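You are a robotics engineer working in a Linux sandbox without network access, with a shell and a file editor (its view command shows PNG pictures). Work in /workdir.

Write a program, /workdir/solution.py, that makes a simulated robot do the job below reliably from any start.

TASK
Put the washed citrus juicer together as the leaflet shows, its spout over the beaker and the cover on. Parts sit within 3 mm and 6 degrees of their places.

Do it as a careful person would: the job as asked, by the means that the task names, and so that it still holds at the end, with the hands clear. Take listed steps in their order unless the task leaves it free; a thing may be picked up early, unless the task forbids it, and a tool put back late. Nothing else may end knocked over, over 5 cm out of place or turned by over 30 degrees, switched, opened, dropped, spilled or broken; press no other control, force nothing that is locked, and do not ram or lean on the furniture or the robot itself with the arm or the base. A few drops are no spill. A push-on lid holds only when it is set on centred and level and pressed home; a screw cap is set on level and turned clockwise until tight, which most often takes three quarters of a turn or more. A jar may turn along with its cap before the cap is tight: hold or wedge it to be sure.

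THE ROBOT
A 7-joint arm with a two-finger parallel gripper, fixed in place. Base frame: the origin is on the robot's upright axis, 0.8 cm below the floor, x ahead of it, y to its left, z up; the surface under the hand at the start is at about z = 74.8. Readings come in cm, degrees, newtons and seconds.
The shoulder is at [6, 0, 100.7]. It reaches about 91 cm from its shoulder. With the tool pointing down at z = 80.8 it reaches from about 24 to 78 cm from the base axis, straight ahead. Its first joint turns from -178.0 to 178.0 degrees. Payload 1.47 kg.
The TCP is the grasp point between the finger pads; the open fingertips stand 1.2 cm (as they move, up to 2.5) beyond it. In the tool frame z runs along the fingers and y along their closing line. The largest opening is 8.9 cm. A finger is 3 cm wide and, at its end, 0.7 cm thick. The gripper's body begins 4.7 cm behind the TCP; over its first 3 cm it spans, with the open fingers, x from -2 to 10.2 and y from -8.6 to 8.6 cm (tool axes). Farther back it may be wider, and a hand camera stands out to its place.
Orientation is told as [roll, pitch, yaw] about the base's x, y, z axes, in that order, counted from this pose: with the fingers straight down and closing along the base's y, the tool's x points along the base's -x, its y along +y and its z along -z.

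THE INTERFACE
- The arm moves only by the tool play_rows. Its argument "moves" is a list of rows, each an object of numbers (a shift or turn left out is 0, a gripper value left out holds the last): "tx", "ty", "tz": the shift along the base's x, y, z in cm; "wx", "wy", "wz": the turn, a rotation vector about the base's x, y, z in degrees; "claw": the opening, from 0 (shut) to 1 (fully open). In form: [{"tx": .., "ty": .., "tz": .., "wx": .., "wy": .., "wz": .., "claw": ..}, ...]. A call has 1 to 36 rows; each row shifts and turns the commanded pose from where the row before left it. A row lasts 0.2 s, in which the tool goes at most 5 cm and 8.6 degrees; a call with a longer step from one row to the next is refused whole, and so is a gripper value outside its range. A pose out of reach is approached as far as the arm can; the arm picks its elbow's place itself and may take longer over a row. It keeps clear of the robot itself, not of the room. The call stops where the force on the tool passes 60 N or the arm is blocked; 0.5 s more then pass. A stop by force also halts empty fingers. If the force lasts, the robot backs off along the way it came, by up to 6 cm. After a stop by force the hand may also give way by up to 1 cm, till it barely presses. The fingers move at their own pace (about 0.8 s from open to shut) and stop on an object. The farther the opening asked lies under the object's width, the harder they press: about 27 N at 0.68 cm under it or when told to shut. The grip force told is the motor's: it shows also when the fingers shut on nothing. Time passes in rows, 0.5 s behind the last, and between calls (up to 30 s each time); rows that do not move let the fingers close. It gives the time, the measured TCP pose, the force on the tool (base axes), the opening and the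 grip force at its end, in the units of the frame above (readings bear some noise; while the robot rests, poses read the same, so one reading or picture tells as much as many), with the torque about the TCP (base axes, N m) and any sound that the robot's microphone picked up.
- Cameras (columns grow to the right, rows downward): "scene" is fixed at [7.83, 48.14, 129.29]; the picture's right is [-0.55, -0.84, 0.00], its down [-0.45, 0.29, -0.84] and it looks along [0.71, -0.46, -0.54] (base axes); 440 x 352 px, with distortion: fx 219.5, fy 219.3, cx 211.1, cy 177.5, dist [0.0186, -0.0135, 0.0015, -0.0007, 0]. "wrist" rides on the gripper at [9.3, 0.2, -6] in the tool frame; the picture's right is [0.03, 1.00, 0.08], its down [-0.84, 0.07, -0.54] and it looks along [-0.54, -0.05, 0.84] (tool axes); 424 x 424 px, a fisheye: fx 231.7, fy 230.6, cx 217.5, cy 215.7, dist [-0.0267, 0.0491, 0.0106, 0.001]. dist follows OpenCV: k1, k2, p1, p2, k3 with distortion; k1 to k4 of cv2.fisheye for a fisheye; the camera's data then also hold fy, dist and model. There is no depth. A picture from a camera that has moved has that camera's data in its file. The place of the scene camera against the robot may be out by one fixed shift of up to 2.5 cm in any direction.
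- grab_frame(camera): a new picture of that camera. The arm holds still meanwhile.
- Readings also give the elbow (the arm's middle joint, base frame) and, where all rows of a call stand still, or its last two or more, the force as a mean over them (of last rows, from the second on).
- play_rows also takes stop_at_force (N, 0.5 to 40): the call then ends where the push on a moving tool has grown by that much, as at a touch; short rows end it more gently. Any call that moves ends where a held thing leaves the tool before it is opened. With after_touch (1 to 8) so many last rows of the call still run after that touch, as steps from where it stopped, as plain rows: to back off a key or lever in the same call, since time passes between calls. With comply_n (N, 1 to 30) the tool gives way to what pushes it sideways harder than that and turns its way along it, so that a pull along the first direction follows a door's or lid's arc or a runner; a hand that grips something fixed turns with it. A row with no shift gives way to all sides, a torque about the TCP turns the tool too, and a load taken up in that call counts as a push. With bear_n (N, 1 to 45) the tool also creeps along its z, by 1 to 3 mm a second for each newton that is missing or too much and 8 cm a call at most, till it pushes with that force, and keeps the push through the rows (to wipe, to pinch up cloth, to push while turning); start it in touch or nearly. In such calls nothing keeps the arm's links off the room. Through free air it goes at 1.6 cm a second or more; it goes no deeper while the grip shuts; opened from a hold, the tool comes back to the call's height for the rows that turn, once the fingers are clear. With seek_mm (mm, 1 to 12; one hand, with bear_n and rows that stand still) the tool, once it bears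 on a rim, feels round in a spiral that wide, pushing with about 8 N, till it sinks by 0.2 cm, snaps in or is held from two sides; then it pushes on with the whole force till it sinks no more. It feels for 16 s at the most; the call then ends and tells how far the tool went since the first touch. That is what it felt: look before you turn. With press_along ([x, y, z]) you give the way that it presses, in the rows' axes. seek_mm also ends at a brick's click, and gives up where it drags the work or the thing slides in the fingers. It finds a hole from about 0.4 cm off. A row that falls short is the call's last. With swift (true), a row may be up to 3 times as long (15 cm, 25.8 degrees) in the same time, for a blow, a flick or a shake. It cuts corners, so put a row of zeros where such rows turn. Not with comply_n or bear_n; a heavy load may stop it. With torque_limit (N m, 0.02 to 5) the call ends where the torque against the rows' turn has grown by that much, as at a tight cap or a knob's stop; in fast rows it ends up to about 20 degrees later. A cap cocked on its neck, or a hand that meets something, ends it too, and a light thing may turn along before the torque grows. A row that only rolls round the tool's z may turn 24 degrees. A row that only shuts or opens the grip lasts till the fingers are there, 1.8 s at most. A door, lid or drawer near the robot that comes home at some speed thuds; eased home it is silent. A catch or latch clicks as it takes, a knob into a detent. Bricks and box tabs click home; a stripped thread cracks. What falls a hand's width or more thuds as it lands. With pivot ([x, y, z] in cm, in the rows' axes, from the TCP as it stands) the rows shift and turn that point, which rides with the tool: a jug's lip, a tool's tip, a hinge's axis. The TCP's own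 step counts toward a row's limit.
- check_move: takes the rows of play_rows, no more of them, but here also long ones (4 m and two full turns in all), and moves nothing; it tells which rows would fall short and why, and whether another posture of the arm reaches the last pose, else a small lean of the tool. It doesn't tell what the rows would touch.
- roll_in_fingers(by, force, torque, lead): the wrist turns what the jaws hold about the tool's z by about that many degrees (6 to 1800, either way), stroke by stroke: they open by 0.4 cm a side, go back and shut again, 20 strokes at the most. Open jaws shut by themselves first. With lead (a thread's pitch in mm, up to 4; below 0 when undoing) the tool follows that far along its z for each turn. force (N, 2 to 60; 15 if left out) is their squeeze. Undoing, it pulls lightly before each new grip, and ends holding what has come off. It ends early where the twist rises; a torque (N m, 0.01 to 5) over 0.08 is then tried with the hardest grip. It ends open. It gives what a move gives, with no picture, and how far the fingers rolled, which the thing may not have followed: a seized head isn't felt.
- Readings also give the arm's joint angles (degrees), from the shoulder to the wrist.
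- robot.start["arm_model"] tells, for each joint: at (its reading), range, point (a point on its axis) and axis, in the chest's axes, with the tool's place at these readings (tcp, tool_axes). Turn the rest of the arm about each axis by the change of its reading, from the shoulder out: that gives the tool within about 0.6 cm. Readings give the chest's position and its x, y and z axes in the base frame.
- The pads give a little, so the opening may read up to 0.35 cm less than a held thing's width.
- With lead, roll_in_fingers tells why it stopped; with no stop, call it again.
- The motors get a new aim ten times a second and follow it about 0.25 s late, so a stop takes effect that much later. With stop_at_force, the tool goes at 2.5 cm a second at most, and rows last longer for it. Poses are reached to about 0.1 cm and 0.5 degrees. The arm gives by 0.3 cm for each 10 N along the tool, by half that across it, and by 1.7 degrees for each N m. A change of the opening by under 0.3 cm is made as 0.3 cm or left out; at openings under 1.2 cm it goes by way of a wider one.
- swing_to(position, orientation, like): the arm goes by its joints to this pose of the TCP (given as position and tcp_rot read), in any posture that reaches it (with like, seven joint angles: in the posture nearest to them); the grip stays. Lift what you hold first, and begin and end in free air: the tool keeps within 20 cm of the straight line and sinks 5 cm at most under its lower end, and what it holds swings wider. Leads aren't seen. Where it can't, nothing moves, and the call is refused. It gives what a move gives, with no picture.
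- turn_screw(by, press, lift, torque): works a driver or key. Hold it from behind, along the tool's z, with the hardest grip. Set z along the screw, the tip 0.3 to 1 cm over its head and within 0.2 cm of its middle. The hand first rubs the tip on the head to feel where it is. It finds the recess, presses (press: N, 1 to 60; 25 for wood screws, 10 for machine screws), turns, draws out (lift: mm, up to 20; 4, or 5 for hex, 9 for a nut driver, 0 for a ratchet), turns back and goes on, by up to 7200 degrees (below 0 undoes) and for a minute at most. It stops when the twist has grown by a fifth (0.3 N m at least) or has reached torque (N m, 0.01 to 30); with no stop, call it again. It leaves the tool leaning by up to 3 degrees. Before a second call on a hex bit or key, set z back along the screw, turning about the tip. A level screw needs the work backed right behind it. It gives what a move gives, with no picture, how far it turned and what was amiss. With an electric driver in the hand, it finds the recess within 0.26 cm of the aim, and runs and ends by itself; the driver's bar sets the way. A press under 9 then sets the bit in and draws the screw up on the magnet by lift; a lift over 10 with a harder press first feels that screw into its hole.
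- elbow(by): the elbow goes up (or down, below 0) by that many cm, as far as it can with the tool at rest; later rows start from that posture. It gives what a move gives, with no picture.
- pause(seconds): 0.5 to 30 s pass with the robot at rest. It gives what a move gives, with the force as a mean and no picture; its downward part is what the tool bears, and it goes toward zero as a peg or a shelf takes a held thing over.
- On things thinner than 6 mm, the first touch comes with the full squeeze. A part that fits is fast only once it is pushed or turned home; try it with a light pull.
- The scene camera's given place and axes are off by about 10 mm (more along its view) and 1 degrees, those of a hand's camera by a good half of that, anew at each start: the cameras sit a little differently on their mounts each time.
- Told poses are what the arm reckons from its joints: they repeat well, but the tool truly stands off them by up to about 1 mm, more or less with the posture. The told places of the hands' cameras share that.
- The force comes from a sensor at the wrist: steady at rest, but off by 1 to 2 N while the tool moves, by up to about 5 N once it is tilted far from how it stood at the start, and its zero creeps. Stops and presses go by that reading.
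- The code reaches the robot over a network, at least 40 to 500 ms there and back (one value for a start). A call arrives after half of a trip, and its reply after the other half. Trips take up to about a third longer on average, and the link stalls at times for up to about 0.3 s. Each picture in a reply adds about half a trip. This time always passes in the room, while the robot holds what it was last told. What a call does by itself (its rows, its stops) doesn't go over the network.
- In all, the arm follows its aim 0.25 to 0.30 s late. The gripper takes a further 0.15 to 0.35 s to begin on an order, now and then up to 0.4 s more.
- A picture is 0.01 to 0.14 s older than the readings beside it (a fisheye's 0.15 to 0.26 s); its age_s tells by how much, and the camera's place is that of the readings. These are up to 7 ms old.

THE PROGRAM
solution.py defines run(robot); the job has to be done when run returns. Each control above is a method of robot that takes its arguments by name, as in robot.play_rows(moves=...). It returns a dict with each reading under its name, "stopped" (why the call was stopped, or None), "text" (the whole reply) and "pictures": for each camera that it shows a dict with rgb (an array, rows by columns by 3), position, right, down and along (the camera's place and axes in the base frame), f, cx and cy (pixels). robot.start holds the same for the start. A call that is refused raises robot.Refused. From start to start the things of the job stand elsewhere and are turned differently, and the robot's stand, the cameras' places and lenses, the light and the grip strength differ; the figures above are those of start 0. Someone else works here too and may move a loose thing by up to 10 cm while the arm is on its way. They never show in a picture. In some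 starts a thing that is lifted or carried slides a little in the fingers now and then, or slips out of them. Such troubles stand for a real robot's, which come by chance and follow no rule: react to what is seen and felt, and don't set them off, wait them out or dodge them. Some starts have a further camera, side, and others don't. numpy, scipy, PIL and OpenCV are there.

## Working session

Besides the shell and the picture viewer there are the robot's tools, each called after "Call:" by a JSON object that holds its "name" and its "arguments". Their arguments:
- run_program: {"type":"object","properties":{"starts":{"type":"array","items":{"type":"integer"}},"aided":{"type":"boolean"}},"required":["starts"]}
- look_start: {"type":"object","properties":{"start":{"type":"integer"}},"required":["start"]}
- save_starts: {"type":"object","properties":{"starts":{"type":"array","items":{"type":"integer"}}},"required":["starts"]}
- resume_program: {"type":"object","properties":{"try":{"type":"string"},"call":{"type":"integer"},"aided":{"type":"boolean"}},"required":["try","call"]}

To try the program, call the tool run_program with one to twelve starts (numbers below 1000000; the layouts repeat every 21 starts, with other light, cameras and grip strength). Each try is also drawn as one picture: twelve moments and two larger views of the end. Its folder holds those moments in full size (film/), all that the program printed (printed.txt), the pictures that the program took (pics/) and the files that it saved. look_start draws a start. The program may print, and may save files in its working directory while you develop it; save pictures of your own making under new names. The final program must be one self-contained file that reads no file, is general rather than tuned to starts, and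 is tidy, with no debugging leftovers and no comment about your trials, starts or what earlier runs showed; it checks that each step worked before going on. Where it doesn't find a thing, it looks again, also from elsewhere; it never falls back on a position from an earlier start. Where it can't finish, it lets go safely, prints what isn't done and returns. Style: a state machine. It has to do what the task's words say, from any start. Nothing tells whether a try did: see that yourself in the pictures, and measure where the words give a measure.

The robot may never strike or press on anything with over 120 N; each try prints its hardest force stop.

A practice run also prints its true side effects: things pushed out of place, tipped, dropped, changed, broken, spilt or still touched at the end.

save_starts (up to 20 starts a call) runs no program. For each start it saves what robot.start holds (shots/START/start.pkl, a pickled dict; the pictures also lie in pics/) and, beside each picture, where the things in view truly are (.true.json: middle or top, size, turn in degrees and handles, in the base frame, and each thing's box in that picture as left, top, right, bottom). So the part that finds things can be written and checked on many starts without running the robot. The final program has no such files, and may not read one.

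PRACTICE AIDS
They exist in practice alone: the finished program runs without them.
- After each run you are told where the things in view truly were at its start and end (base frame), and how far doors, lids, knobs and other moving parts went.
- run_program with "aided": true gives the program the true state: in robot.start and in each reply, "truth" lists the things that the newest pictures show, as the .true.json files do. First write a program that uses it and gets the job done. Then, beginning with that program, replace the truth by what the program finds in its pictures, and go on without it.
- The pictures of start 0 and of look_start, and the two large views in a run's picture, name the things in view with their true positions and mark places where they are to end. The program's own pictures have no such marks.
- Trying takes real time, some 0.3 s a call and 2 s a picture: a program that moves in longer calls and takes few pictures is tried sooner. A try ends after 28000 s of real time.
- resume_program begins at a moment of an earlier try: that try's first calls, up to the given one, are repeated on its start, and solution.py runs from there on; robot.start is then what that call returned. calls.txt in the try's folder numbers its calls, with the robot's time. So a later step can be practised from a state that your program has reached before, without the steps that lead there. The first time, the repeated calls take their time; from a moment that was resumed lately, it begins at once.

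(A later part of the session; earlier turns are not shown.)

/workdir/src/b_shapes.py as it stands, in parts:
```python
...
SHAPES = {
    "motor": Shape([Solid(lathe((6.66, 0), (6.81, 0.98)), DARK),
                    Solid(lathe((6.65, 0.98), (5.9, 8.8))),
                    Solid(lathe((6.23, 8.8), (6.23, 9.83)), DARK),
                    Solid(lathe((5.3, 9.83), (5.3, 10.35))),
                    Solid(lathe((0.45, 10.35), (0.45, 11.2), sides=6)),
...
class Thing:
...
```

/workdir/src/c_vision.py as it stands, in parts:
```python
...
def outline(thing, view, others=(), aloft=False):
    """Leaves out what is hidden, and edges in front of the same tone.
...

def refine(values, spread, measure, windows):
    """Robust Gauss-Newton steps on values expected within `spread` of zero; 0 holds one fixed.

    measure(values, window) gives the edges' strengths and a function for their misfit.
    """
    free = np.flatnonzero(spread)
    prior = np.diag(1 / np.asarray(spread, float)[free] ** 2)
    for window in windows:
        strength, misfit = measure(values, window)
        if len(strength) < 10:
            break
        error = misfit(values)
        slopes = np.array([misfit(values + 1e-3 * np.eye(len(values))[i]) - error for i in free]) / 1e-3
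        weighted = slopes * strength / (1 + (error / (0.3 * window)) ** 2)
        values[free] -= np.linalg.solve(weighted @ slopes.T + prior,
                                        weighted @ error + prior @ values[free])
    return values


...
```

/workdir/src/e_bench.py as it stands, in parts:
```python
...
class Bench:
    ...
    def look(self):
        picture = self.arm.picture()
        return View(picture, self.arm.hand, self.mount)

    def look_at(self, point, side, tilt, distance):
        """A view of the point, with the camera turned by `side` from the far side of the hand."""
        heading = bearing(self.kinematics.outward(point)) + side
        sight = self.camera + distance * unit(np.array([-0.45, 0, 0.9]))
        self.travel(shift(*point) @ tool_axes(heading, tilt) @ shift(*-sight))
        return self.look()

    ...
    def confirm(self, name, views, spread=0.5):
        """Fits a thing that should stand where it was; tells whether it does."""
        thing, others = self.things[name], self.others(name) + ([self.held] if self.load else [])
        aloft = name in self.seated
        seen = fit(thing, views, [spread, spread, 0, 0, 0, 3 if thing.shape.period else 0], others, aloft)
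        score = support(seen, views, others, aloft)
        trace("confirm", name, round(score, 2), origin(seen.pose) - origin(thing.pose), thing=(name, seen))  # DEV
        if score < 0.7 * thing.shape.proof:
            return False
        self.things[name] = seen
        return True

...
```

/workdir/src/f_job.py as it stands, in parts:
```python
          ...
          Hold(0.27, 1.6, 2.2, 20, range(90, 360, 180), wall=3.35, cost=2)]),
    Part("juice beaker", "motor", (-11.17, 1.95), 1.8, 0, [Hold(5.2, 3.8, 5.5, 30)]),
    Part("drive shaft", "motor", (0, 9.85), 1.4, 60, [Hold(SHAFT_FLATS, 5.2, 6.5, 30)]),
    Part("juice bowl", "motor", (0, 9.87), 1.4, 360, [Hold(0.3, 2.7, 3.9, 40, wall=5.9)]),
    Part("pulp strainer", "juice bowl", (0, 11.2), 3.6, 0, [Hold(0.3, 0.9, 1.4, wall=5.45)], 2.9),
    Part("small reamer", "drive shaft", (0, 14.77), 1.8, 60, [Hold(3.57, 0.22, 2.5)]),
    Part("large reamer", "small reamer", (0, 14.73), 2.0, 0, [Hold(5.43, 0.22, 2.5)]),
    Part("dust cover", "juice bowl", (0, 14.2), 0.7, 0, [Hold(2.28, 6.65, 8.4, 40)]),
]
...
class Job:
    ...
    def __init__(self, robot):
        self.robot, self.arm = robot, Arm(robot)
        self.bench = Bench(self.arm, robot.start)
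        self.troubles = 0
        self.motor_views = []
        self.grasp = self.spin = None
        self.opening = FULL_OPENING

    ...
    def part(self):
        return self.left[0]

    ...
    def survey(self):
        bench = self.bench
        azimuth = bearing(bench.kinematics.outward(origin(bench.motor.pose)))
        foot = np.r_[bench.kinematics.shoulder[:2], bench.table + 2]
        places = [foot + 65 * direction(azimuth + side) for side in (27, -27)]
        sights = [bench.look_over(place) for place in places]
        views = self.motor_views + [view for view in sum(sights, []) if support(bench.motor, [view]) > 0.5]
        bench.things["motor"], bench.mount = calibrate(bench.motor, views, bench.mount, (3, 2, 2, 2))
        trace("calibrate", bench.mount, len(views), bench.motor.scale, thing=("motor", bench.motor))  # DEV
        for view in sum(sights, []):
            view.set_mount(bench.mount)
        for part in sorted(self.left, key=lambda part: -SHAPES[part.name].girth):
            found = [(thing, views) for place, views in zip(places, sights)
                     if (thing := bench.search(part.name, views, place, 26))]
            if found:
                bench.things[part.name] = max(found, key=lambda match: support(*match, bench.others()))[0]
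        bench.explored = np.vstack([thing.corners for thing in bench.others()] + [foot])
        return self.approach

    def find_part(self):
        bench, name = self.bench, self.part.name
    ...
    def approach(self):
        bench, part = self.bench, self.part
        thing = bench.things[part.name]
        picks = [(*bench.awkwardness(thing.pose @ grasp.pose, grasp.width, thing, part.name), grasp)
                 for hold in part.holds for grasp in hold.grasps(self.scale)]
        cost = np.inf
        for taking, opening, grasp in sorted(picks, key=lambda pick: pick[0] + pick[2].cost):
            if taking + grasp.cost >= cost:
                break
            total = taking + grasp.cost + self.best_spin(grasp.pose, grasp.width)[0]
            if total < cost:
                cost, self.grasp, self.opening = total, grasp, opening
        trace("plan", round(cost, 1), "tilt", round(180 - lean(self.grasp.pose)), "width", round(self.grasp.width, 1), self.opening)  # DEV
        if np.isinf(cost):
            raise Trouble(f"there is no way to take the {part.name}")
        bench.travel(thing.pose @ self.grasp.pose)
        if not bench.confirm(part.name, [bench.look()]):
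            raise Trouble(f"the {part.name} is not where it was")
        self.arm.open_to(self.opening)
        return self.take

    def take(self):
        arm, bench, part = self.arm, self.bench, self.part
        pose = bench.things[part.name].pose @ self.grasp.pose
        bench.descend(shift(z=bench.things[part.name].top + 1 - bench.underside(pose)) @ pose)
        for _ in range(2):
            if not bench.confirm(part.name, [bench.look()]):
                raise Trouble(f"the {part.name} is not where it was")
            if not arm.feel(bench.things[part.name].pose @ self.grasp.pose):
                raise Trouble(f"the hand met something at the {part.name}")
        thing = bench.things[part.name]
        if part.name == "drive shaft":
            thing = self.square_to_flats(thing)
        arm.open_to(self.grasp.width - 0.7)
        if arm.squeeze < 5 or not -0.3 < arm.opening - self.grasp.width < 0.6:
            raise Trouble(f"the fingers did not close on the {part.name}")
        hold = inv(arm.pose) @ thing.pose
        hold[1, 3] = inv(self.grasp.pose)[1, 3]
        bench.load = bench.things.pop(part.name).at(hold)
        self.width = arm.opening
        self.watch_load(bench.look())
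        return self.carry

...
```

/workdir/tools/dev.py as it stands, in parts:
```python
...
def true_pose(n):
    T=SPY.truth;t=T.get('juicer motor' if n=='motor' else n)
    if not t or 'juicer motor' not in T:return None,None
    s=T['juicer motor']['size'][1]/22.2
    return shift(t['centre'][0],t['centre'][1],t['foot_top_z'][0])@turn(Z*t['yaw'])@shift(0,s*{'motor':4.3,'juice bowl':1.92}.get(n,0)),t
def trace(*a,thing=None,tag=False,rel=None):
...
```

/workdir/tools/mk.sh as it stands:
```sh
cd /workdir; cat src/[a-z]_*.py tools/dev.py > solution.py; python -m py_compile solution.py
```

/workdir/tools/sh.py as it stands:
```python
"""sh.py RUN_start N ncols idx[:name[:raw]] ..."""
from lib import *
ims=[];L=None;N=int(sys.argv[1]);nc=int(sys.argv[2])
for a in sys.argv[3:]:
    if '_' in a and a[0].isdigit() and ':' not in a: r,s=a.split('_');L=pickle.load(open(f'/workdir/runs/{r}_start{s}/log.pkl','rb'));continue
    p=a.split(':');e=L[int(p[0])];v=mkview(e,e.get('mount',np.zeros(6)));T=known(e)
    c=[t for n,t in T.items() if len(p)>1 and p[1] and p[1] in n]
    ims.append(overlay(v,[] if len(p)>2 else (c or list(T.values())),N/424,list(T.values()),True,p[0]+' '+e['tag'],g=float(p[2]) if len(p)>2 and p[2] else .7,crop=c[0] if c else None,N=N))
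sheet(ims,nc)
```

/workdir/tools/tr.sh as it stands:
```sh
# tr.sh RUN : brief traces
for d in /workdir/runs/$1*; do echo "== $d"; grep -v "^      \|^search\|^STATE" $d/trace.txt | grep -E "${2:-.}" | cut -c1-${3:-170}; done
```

Call:
{"name": "run_program", "arguments": {"starts": [2,5], "aided": true}}

```text
start 2: the program ran to its end; ended at 543 s after 332 calls; force stops 0; side effects: none; picture: runs/020_start2/film.png
truly, at the start (base frame, cm): juicer motor middle [63.1, -7.8, 80.4], turned 76.0 degrees; drip pan middle [57.9, 28.0, 75.8], turned 118.0 degrees; drip grid middle [56.4, 14.6, 76.3], turned 32.0 degrees; juice beaker middle [63.2, -31.6, 78.0], turned 125.0 degrees; drive shaft middle [50.6, -30.7, 78.4], turned -61.0 degrees; juice bowl middle [65.4, -44.7, 77.5], turned 60.0 degrees; pulp strainer middle [50.2, -46.3, 75.8], turned -172.0 degrees; small reamer middle [55.4, -32.7, 76.7], turned 127.0 degrees; large reamer middle [65.3, 14.9, 77.5], turned -58.0 degrees; dust cover middle [71.8, 24.5, 79.1], turned -137.0 degrees
truly, at the end (base frame, cm): juicer motor middle [63.1, -7.9, 80.4], turned 75.0 degrees; drip pan middle [70.0, -9.8, 76.2], turned 165.0 degrees; drip grid middle [70.1, -9.8, 77.1], turned 75.0 degrees; juice beaker middle [69.9, -9.9, 79.8], turned -40.0 degrees; juice bowl middle [60.5, -7.4, 87.4], turned 70.0 degrees; pulp strainer middle [58.7, -6.7, 87.3], turned -129.0 degrees; large reamer middle [58.8, -6.7, 92.5], turned 46.0 degrees; dust cover middle [58.6, -6.7, 93.4], turned -62.0 degrees; parts tray middle [65.8, 21.5, 75.2], turned -94.0 degrees; teal t-shirt middle [92.7, 5.7, 78.9], its own corners (two of the hem, then the upper outer ends) [[83.2, 5.8, 75.0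], [94.0, 7.5, 74.7], [83.3, -6.2, 75.7], [86.5, 12.4, 74.6]], the middle of its top edge [103.4, 1.3, 74.9], 12% lying open; parts tray middle [59.1, -40.5, 75.2], turned -95.0 degrees
The juicer is put together.

start 5: the program ran to its end; ended at 505 s after 336 calls; force stops 0; side effects: none; picture: runs/020_start5/film.png
truly, at the start (base frame, cm): juicer motor middle [52.7, 5.7, 79.0], turned 174.0 degrees; drip pan middle [54.7, 43.1, 74.7], turned -21.0 degrees; drip grid middle [54.7, 30.5, 75.1], turned 166.0 degrees; juice beaker middle [62.8, 28.9, 76.7], turned 128.0 degrees; drive shaft middle [51.8, -13.6, 77.2], turned -85.0 degrees; juice bowl middle [72.4, -26.8, 76.3], turned 32.0 degrees; pulp strainer middle [55.4, -30.4, 74.7], turned -176.0 degrees; small reamer middle [58.8, -16.8, 75.5], turned -27.0 degrees; large reamer middle [69.6, -15.3, 76.3], turned 168.0 degrees; dust cover middle [67.9, 41.8, 77.8], turned 159.0 degrees; parts tray middle [64.5, -23.2, 74.1], turned -89.0 degrees
truly, at the end (base frame, cm): juicer motor middle [52.7, 5.7, 79.0], turned 174.0 degrees; drip pan middle [53.4, 12.4, 75.0], turned 84.0 degrees; drip grid middle [53.4, 12.5, 75.9], turned 174.0 degrees; juice beaker middle [53.3, 12.4, 78.5], turned 152.0 degrees; juice bowl middle [52.3, 3.3, 85.7], turned 177.0 degrees; pulp strainer middle [52.2, 1.3, 85.6], turned -152.0 degrees; large reamer middle [52.1, 1.4, 90.6], turned -77.0 degrees; dust cover middle [52.2, 1.3, 91.4], turned 124.0 degrees; parts tray middle [64.5, -23.2, 74.1], turned -89.0 degrees
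The juicer is put together.
```

```bash
cd /workdir; sh tools/tr.sh 020 "^gap|^placed|^plan|TROUBLE|flats|^calls" 175; python - <<'E'
import re,numpy as np,glob
for f in glob.glob('/workdir/runs/020*/trace.txt'):
    L=open(f).read().split('\n');A={'swing':[],'play_':[],'afterswing':[]}
    last=None
    for i,l in enumerate(L):
        if l.strip().startswith('off') and L[i-1].strip().startswith('#') and 'pic' not in L[i-1]:
            k=L[i-1].split()[1];v=np.array([float(x) for x in re.findall(r'-?\d+\.\d*',l)])
            A[k].append(v)
            if k=='swing':last=v
            elif last is not None:A['afterswing'].append(np.r_[v,last])
    for k in('swing','play_'):print(k,np.mean(A[k],0).round(3),np.std(A[k],0).round(3))
    a=np.array(A['afterswing']);print([round(np.polyfit(a[:,6+i],a[:,i],1)[0],2) for i in range(6)])
E
```

```text
== /workdir/runs/020_start2
plan 10.4 tilt 0 width 0.2 2.2
gap 0.63 (0, 0, 0) 0 False | err [-0.07  0.01 -0.04] tool [-0.01 -0.07] yaw -0.5 tilt 0/0 | TRUE rel [ -0.12 -11.33   1.34] yaw 0.0
gap 0.03 (0, 0, 0) 0 True | err [-0.01 -0.01  0.03] tool [-0.02 -0.01] yaw -0.1 tilt 0/0 | TRUE rel [ -0.16 -11.08   0.77] yaw 0.0
placed drip pan 0.72 | err [-0.04 -0.11 -0.01] tool [-0.12 -0.01] yaw -0.1 tilt 0/0 | TRUE rel [ -0.16 -11.08   0.77] yaw 0.0
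plan 6.7 tilt 10 width 7.3 8.9
gap 1.37 (0, 0, 0) 0 False | err [-0.1  -0.04 -0.07] tool [-0.1   0.07] yaw -0.3 tilt 0/0 | TRUE rel [ -0.23 -11.2    2.49] yaw 1.0
gap -0.03 (0, 0, 0) 0 True | err [-0.13 -0.08 -0.07] tool [-0.12  0.11] yaw 0.6 tilt 0/0 | TRUE rel [ -0.02 -11.24   1.15] yaw 0.0
placed drip grid 0.0 | err [-0.13 -0.08 -0.07] tool [-0.12  0.11] yaw 0.6 tilt 0/0 | TRUE rel [ -0.02 -11.24   1.15] yaw 0.0
plan 4.1 tilt 0 width 5.4 7.4
gap 0.17 (0, 0, 0) 0 False | err [ 0.02 -0.01 -0.03] tool [-0.02  0.01] yaw 0.0 tilt 0/0 | TRUE rel [ -0.14 -11.17   2.2 ] yaw -115.0
placed juice beaker 0.73 | err [ 0.08 -0.01 -0.04] tool [-0.07  0.05] yaw 0.0 tilt 0/0 | TRUE rel [ -0.16 -11.08   2.2 ] yaw -115.0
plan 3.0 tilt 0 width 1.0 3.0
flats [0.99, 1.13, 1.13] 0.0 | err [-0.06 -0.07  0.03] tool [-0.02  0.09] yaw 1.1 tilt 0/0
gap 0.01 (0, 0, 0) 0 False | err [0.03 0.01 0.07] tool [ 0.03 -0.02] yaw 0.8 tilt 0/0 | TRUE rel [-0.07  0.04  9.86] yaw -1.0
placed drive shaft 0.0 | err [ 0.01 -0.09  0.07] tool [0.03 0.08] yaw 0.8 tilt 0/0 | TRUE rel [0.02 0.06 9.86] yaw -1.0
plan 3.2 tilt 0 width 0.3 2.3
gap -0.02 (0, 0, 0) 0 False | err [ 0.04 -0.07  0.07] tool [-0.02  0.08] yaw 4.4 tilt 0/0 | TRUE rel [-0.01  0.14  9.86] yaw -5.0
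placed juice bowl 0.65 | err [ 0.03 -0.07  0.07] tool [-0.03  0.07] yaw 4.4 tilt 0/0 | TRUE rel [-0.01  0.14  9.86] yaw -5.0
plan 6.5 tilt 0 width 0.3 2.3
gap 0.25 (0, 0, 0) 0 False | err [-0.15 -0.06  0.01] tool [-0.16  0.01] yaw 0.0 tilt 0/2 | TRUE rel [-0.05 -0.05 14.45] yaw 159.0
placed pulp strainer 0.0 | err [-0.06 -0.18 -0.01] tool [-0.11  0.15] yaw 0.0 tilt 0/0 | TRUE rel [ 0.02  0.06 11.29] yaw 156.0
plan 5.4 tilt 0 width 3.7 5.7
gap 0.09 (0, 0, 0) 0 False | err [ 0.2  -0.06  0.13] tool [0.21 0.  ] yaw -7.5 tilt 0/0 | TRUE rel [-0.03  0.25 14.83] yaw 7.0
placed small reamer 0.0 | err [ 0.   -0.06  0.12] tool [0.02 0.06] yaw -7.5 tilt 0/0 | TRUE rel [ 0.02  0.06 14.83] yaw 7.0
plan 4.9 tilt 0 width 5.7 7.7
gap 0.02 (0, 0, 0) 0 False | err [-0.03 -0.06  0.07] tool [-0.03  0.06] yaw 0.0 tilt 0/0 | TRUE rel [ 0.04 -0.03 14.74] yaw -29.0
placed large reamer 0.0 | err [-0.03 -0.06  0.07] tool [-0.03  0.06] yaw 0.0 tilt 0/0 | TRUE rel [ 0.04 -0.03 14.74] yaw -29.0
plan 3.7 tilt 0 width 2.4 4.4
gap -0.31 (0, 0, 0) 0 False | err [ 0.04 -0.05 -0.11] tool [0.04 0.05] yaw 0.0 tilt 0/0 | TRUE rel [-0.01  0.16 14.07] yaw -137.0
placed dust cover 0.5 | err [ 0.04 -0.05 -0.11] tool [0.04 0.05] yaw 0.0 tilt 0/0 | TRUE rel [-0.01  0.16 14.07] yaw -137.0
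calls 332 pics 94 cpu 35.99596605
== /workdir/runs/020_start5
plan 8.7 tilt 0 width 0.2 2.2
gap 0.05 (0, 0, 0) 0 False | err [-0.02 -0.07  0.03] tool [-0.07 -0.01] yaw 0.1 tilt 0/0 | TRUE rel [  0.01 -11.17   0.7 ] yaw 0.0
placed drip pan 0.0 | err [-0.02 -0.07  0.03] tool [-0.07 -0.01] yaw 0.1 tilt 0/0 | TRUE rel [  0.01 -11.17   0.7 ] yaw 0.0
plan 7.8 tilt 0 width 0.3 2.3
gap 1.08 (0, 0, 0) 0 False | err [ 0.01 -0.12 -0.05] tool [-0.12  0.02] yaw -0.6 tilt 0/2 | TRUE rel [  0.03 -11.27   2.21] yaw 1.0
gap -0.03 (0, 0, 0) 0 True | err [ 0.01 -0.1  -0.1 ] tool [-0.1   0.02] yaw 0.0 tilt 0/0 | TRUE rel [  0.11 -11.16   1.1 ] yaw 0.0
placed drip grid 0.0 | err [ 0.01 -0.1  -0.11] tool [-0.1   0.02] yaw 0.0 tilt 0/0 | TRUE rel [  0.11 -11.16   1.1 ] yaw 0.0
plan 3.1 tilt 0 width 5.2 7.2
gap 0.12 (0, 0, 0) 0 False | err [ 0.02 -0.   -0.04] tool [0.01 0.02] yaw 0.0 tilt 0/0 | TRUE rel [  0.1  -11.06   2.11] yaw -22.0
placed juice beaker 0.5 | err [ 0.02 -0.   -0.05] tool [0.01 0.02] yaw 0.0 tilt 0/0 | TRUE rel [  0.1  -11.06   2.11] yaw -22.0
plan 3.1 tilt 0 width 0.9 2.9
flats [1.0, 1.04, 1.12] 7.0 | err [0.08 0.05 0.1 ] tool [ 0.09 -0.04] yaw 1.9 tilt 0/0
gap 0.05 (0, 0, 0) 0 False | err [0.09 0.02 0.04] tool [0.09 0.02] yaw 1.4 tilt 0/1 | TRUE rel [0.05 0.05 9.84] yaw -1.0
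placed drive shaft 0.0 | err [-0.02  0.09  0.03] tool [ 0.02 -0.09] yaw 1.4 tilt 0/0 | TRUE rel [0.04 0.15 9.84] yaw -1.0
plan 3.3 tilt 0 width 0.3 2.3
gap 0.04 (0, 0, 0) 0 False | err [0.01 0.07 0.05] tool [ 0.03 -0.06] yaw -3.5 tilt 0/0 | TRUE rel [-0.1   0.14  9.84] yaw 4.0
placed juice bowl 0.49 | err [0.07 0.02 0.05] tool [0.07 0.01] yaw -3.5 tilt 0/0 | TRUE rel [0.01 0.05 9.84] yaw 4.0
plan 6.6 tilt 0 width 0.3 2.3
gap -0.1 (0, 0, 0) 0 False | err [ 0.   -0.06  0.12] tool [-0.01  0.06] yaw 0.0 tilt 0/0 | TRUE rel [-0.05  0.04 13.86] yaw 36.0
placed pulp strainer 0.0 | err [-0.01 -0.06 -0.06] tool [-0.02  0.05] yaw 0.0 tilt 0/0 | TRUE rel [-0.05  0.04 11.25] yaw 34.0
plan 5.6 tilt 0 width 3.5 5.5
gap 1.68 (0, 0, 0) 0 False | err [ 0.14 -0.02  0.16] tool [0.14 0.01] yaw 26.9 tilt 0/0 | TRUE rel [ 0.15  0.06 16.27] yaw -26.0
gap 1.67 (0, 0, 0) 0 True | err [0.1  0.04 0.15] tool [ 0.09 -0.05] yaw 26.6 tilt 0/0 | TRUE rel [ 0.03  0.25 16.27] yaw -26.0
gap 0.14 (0, 0, 0) 15 False | err [0.22 0.01 0.15] tool [0.21 0.03] yaw 26.7 tilt 0/0 | TRUE rel [ 0.25  0.07 14.77] yaw -11.0
placed small reamer 0.0 | err [-0.1  -0.03  0.13] tool [-0.11  0.02] yaw 26.7 tilt 0/0 | TRUE rel [ 0.05  0.05 14.77] yaw -11.0
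plan 5.0 tilt 0 width 5.4 7.4
gap 0.06 (0, 0, 0) 0 False | err [ 0.04 -0.03  0.1 ] tool [0.04 0.02] yaw 0.0 tilt 0/0 | TRUE rel [ 0.15  0.06 14.67] yaw 109.0
placed large reamer 0.41 | err [ 0.03 -0.04  0.2 ] tool [0.04 0.04] yaw 0.0 tilt 0/3 | TRUE rel [ 0.15  0.06 14.57] yaw 109.0
plan 5.4 tilt 20 width 2.3 4.3
gap -0.24 (0, 0, 0) 0 False | err [ 0.12  0.01 -0.02] tool [ 0.1  -0.02] yaw 0.0 tilt 0/0 | TRUE rel [ 0.04  0.15 13.96] yaw -50.0
placed dust cover 0.48 | err [ 0.04 -0.02 -0.01] tool [0.03 0.01] yaw 0.0 tilt 0/0 | TRUE rel [ 0.04  0.15 13.96] yaw -50.0
calls 336 pics 95 cpu 38.386007725
swing [ 0.012 -0.006 -0.011  0.027  0.02  -0.016] [0.044 0.087 0.029 0.145 0.108 0.145]
play_ [-0.011  0.011 -0.009 -0.007 -0.002 -0.015] [0.039 0.037 0.043 0.133 0.095 0.106]
[np.float64(0.07), np.float64(0.1), np.float64(0.22), np.float64(0.21), np.float64(0.39), np.float64(0.3)]
swing [ 0.    -0.003  0.013 -0.041  0.026 -0.06 ] [0.039 0.072 0.035 0.146 0.132 0.152]
play_ [-0.016  0.005 -0.025 -0.015  0.014  0.042] [0.046 0.031 0.058 0.104 0.123 0.132]
[np.float64(-0.05), np.float64(0.03), np.float64(-0.18), np.float64(0.44), np.float64(0.35), np.float64(-0.02)]
```

View /workdir/runs/020_start2/film.png

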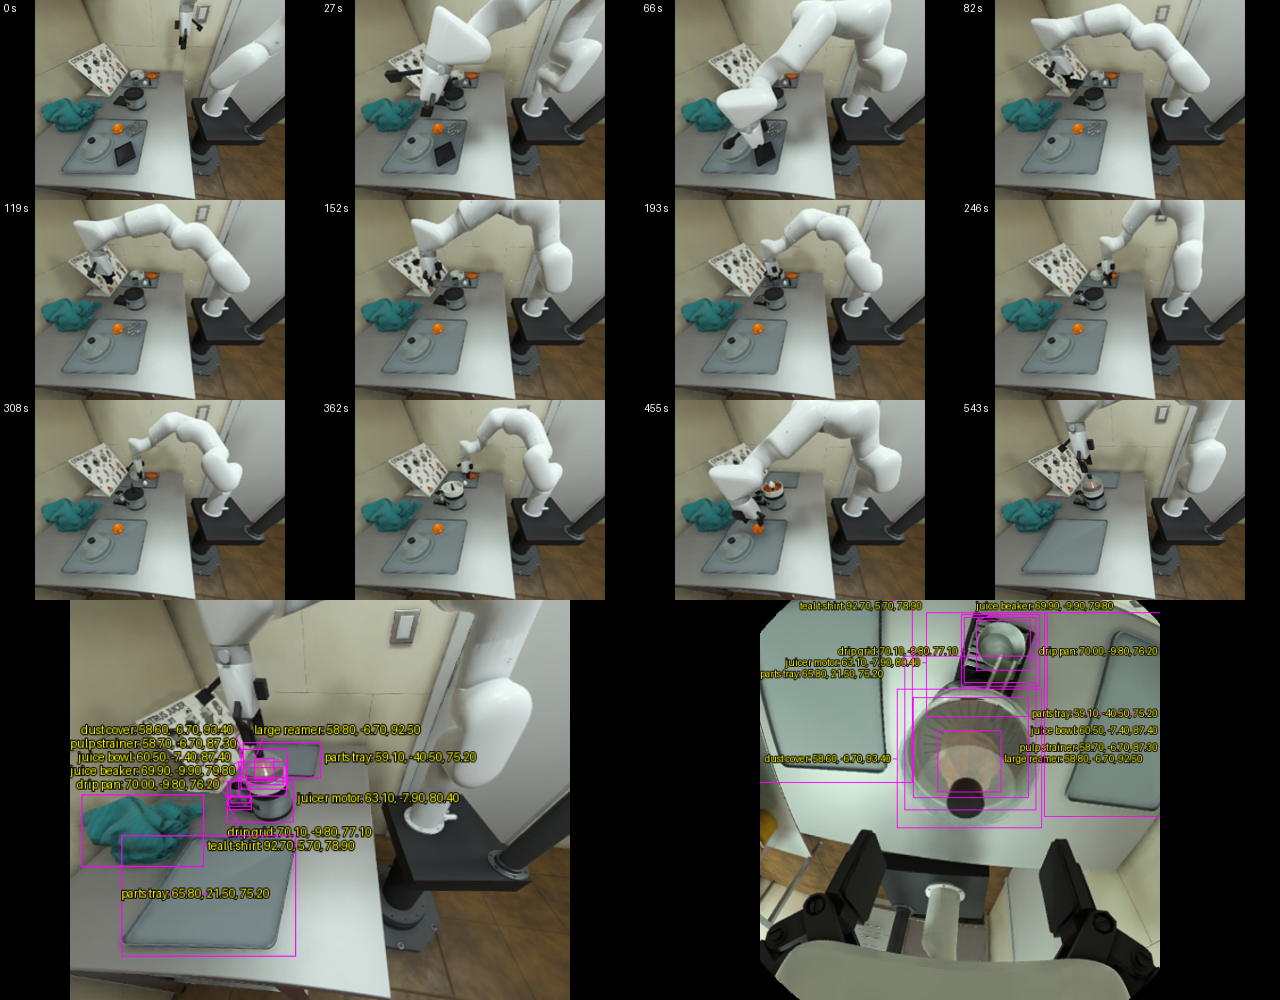

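```bash
cd /workdir && grep -v "^         off\|^      #[0-9]* [ps][lw]" runs/020_start2/trace.txt | sed -n '/approach juice bowl/,/approach pulp/p;/approach small/,/approach dust/p' | cut -c1-150 | tr '\n' '~' | sed 's/ *#[0-9]* pic \([0-9]*\)~/[\1] /g' | tr '~' '\n'
```

```text
STATE approach juice bowl
plan 3.2 tilt 0 width 0.3 2.3
[49] confirm juice bowl 0.9 [-0.03 -0.02  0.  ] | err [-0.06 -0.03  0.  ] tool [-0.06 -0.  ] yaw -1.3 tilt 0/0
STATE take juice bowl
[50] confirm juice bowl 0.77 [-0.01 -0.04  0.  ] | err [-0.06 -0.07  0.  ] tool [-0.09  0.03] yaw 0.0 tilt 0/0
[51] confirm juice bowl 0.61 [ 0.03 -0.07  0.  ] | err [-0.04 -0.13  0.  ] tool [-0.1  0.1] yaw 3.2 tilt 0/0
[52] load 0.47 0.79 [-0.13 -0.   -0.01] [-0.    3.49 -0.  ] | err [-0.04 -0.1   0.01] tool [-0.09  0.06] yaw 4.2 tilt 0/0
STATE carry juice bowl
[53] load 0.43 0.73 [-0.12  0.03  0.04] [ 0.    3.63 -0.  ] | err [-0.05 -0.06  0.05] tool [-0.08  0.02] yaw 4.1 tilt 0/0
[54] load 0.37 0.73 [-0.12  0.04  0.04] [-0.    3.72 -0.  ] | err [-0.05 -0.05  0.11] tool [-0.07  0.  ] yaw 4.4 tilt 0/0
confirm motor 0.88 [-0.03  0.02  0.  ] | err [-0.11 -0.02  0.06] tool [-0.09 -0.06] yaw -0.5 tilt 0/0
STATE fit_in juice bowl
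[55] load 0.35 0.79 [-0.1   0.03 -0.01] [0.   2.58 0.  ] | err [ 0.01 -0.02  0.07] tool [-0.01  0.02] yaw 4.4 tilt 0/0
[56] gap -0.02 (0, 0, 0) 0 False | err [ 0.04 -0.07  0.07] tool [-0.02  0.08] yaw 4.4 tilt 0/0 | TRUE rel [-0.01  0.14  9.86] yaw -5.0
STATE let_go juice bowl
[57] placed juice bowl 0.65 | err [ 0.03 -0.07  0.07] tool [-0.03  0.07] yaw 4.4 tilt 0/0 | TRUE rel [-0.01  0.14  9.86] yaw -5.0
STATE approach pulp strainer
STATE approach small reamer
plan 5.4 tilt 0 width 3.7 5.7
[67] confirm small reamer 0.75 [-0.1   0.07  0.  ] | err [-0.2   0.1   0.14] tool [-0.22  0.01] yaw -7.0 tilt 0/0
STATE take small reamer
[68] confirm small reamer 0.64 [ 0.18 -0.15  0.  ] | err [-0.02 -0.05  0.14] tool [0.01 0.05] yaw -7.0 tilt 0/0
[69] confirm small reamer 0.48 [ 0.08 -0.04  0.  ] | err [ 0.06 -0.09  0.14] tool [0.1  0.05] yaw -7.0 tilt 0/0
[70] load 0.63 0.79 [-0.1  -0.04  0.14] [ 0.    0.04 -0.  ] | err [ 0.16 -0.1   0.14] tool [0.19 0.01] yaw -7.0 tilt 0/0
STATE carry small reamer
[71] load 0.7 0.81 [-0.07 -0.04  0.08] [-0.    2.95  0.  ] | err [ 0.17 -0.15  0.12] tool [0.22 0.05] yaw -7.0 tilt 0/0
[72] load 0.52 0.69 [-0.19 -0.07  0.18] [ 0.    2.17 -0.  ] | err [ 0.17 -0.14  0.19] tool [0.2  0.09] yaw -7.5 tilt 0/0
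confirm drive shaft 0.0 [0. 0. 0.] | err [ 0.01 -0.09  0.07] tool [0.03 0.08] yaw 0.8 tilt 0/0
STATE fit_in small reamer
[73] load 0.48 0.62 [-0.33 -0.08  0.25] [ 0.    2.36 -0.  ] | err [ 0.19 -0.04  0.12] tool [ 0.19 -0.01] yaw -7.5 tilt 0/0
[74] gap 0.09 (0, 0, 0) 0 False | err [ 0.2  -0.06  0.13] tool [0.21 0.  ] yaw -7.5 tilt 0/0 | TRUE rel [-0.03  0.25 14.83] yaw 7.0
STATE let_go small reamer
[75] placed small reamer 0.0 | err [ 0.   -0.06  0.12] tool [0.02 0.06] yaw -7.5 tilt 0/0 | TRUE rel [ 0.02  0.06 14.83] yaw 7.0
STATE approach large reamer
plan 4.9 tilt 0 width 5.7 7.7
[76] confirm large reamer 0.79 [0.02 0.05 0.  ] | err [-0.01  0.04  0.06] tool [-0.04  0.02] yaw 0.0 tilt 0/0
STATE take large reamer
[77] confirm large reamer 0.68 [ 0.  -0.1  0. ] | err [-0.01 -0.05  0.06] tool [ 0.05 -0.01] yaw 0.0 tilt 0/0
[78] confirm large reamer 0.55 [-0.06 -0.04  0.  ] | err [-0.06 -0.1   0.06] tool [0.11 0.04] yaw 0.0 tilt 0/0
[79] load 0.48 0.77 [ 0.05  0.   -0.24] [-0.   -6.51 -0.  ] | err [-0.03 -0.08  0.06] tool [0.09 0.01] yaw 0.0 tilt 0/0
STATE carry large reamer
[80] load 0.46 0.84 [ 0.05  0.01 -0.31] [ 0.   -9.03  0.  ] | err [ 0.   -0.08  0.08] tool [ 0.08 -0.02] yaw 0.0 tilt 0/0
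[81] load 0.36 0.74 [ 0.1   0.01 -0.29] [ 0.   -9.42  0.  ] | err [-0.05 -0.09  0.04] tool [-0.05  0.09] yaw 0.0 tilt 0/0
confirm small reamer 0.0 [0. 0. 0.] | err [ 0.   -0.06  0.12] tool [0.   0.06] yaw -7.5 tilt 0/0
STATE fit_in large reamer
[82] load 0.22 0.62 [-0.71  0.02 -0.09] [  0.   -11.89  -0.  ] | err [-0.02  0.    0.06] tool [-0.02 -0.  ] yaw 0.0 tilt 0/0
[83] gap 0.02 (0, 0, 0) 0 False | err [-0.03 -0.06  0.07] tool [-0.03  0.06] yaw 0.0 tilt 0/0 | TRUE rel [ 0.04 -0.03 14.74] yaw -29.0
STATE let_go large reamer
[84] placed large reamer 0.0 | err [-0.03 -0.06  0.07] tool [-0.03  0.06] yaw 0.0 tilt 0/0 | TRUE rel [ 0.04 -0.03 14.74] yaw -29.0
STATE approach dust cover
```

```bash
cd /workdir && python tools/sh.py 450 4 020_2 49 50 52 55 57:bowl 69:small:1 71:small:1 73:small:1 75:bowl:.8 78:large 80:large 84:bowl
```

```text
(no output)
```

View /workdir/v/a.png

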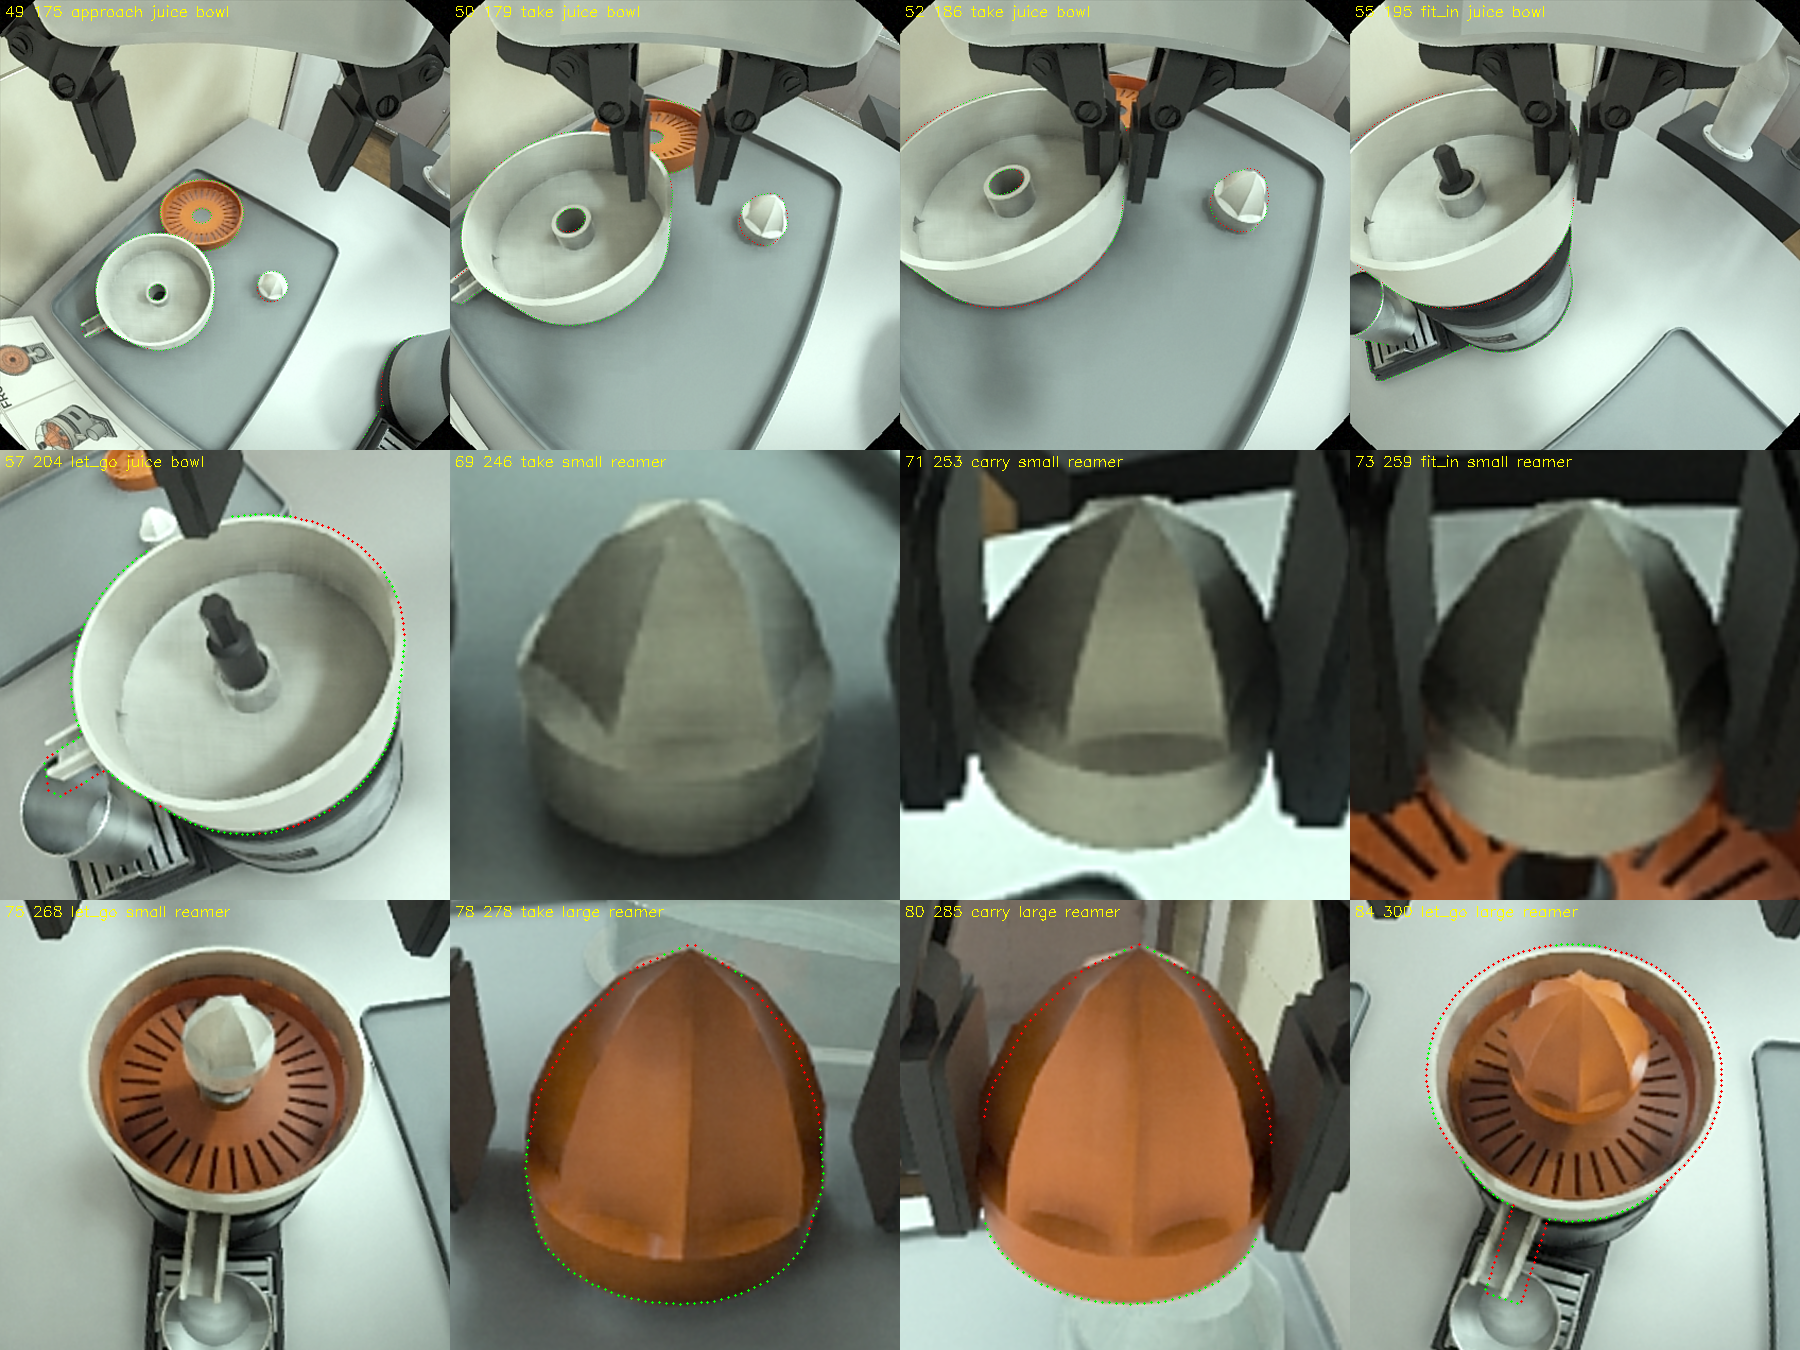

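```bash
cd /workdir && python - <<'E'
p='src/c_vision.py';s=open(p).read()
s=s.replace('''def refine(values''','''def shows_turn(thing, views, others=()):
    """Whether the views show enough of the edges that move when it turns about its upright."""
    lines = [outline(thing, view, others) for view in views]
    return sum((abs(np.cross(line.points, line.normals)[:, 2]) > 1).sum() for line in lines) > 12


def refine(values''')
open(p,'w').write(s)
p='src/e_bench.py';s=open(p).read()
s=s.replace("3 if thing.shape.period else 0], others, aloft)","3 * shows_turn(thing, views, others)], others, aloft)")
open(p,'w').write(s)
p='src/f_job.py';s=open(p).read()
s=s.replace("cost=2)","cost=7)").replace("(-11.17, 1.95)","(-11.17, 2.08)").replace("(0, 14.2), 0.7","(0, 13.95), 0.9").replace("(0, 11.2), 3.6","(0, 11.25), 3.6")
s=s.replace('''        self.troubles = 0
        return self.approach if''','''        for side in (70, -70):  # DEV
            bench.look_at(thing.middle, side, 15, 21)  # DEV
        self.troubles = 0
        return self.approach if''')
s=s.replace('''        for _ in range(2):
            if not bench.confirm''','''        for _ in range(1):
            if not bench.confirm''')
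s=s.replace('''        thing = bench.things[part.name]
        if part.name == "drive shaft":''','''        thing = bench.things[part.name]
        bench.look()  # DEV
        if part.name == "drive shaft":''')
s=s.replace("        return self.approach\n\n    def find_part","        for part in self.left:\n            if part.name not in bench.things:\n                trace('MISSING', part.name)\n                bench.things[part.name] = Thing(SHAPES[part.name], true_pose(part.name)[0], self.scale)  # DEV\n        return self.approach\n\n    def find_part")
open(p,'w').write(s)
E
sh tools/mk.sh
```

```text
(no output)
```

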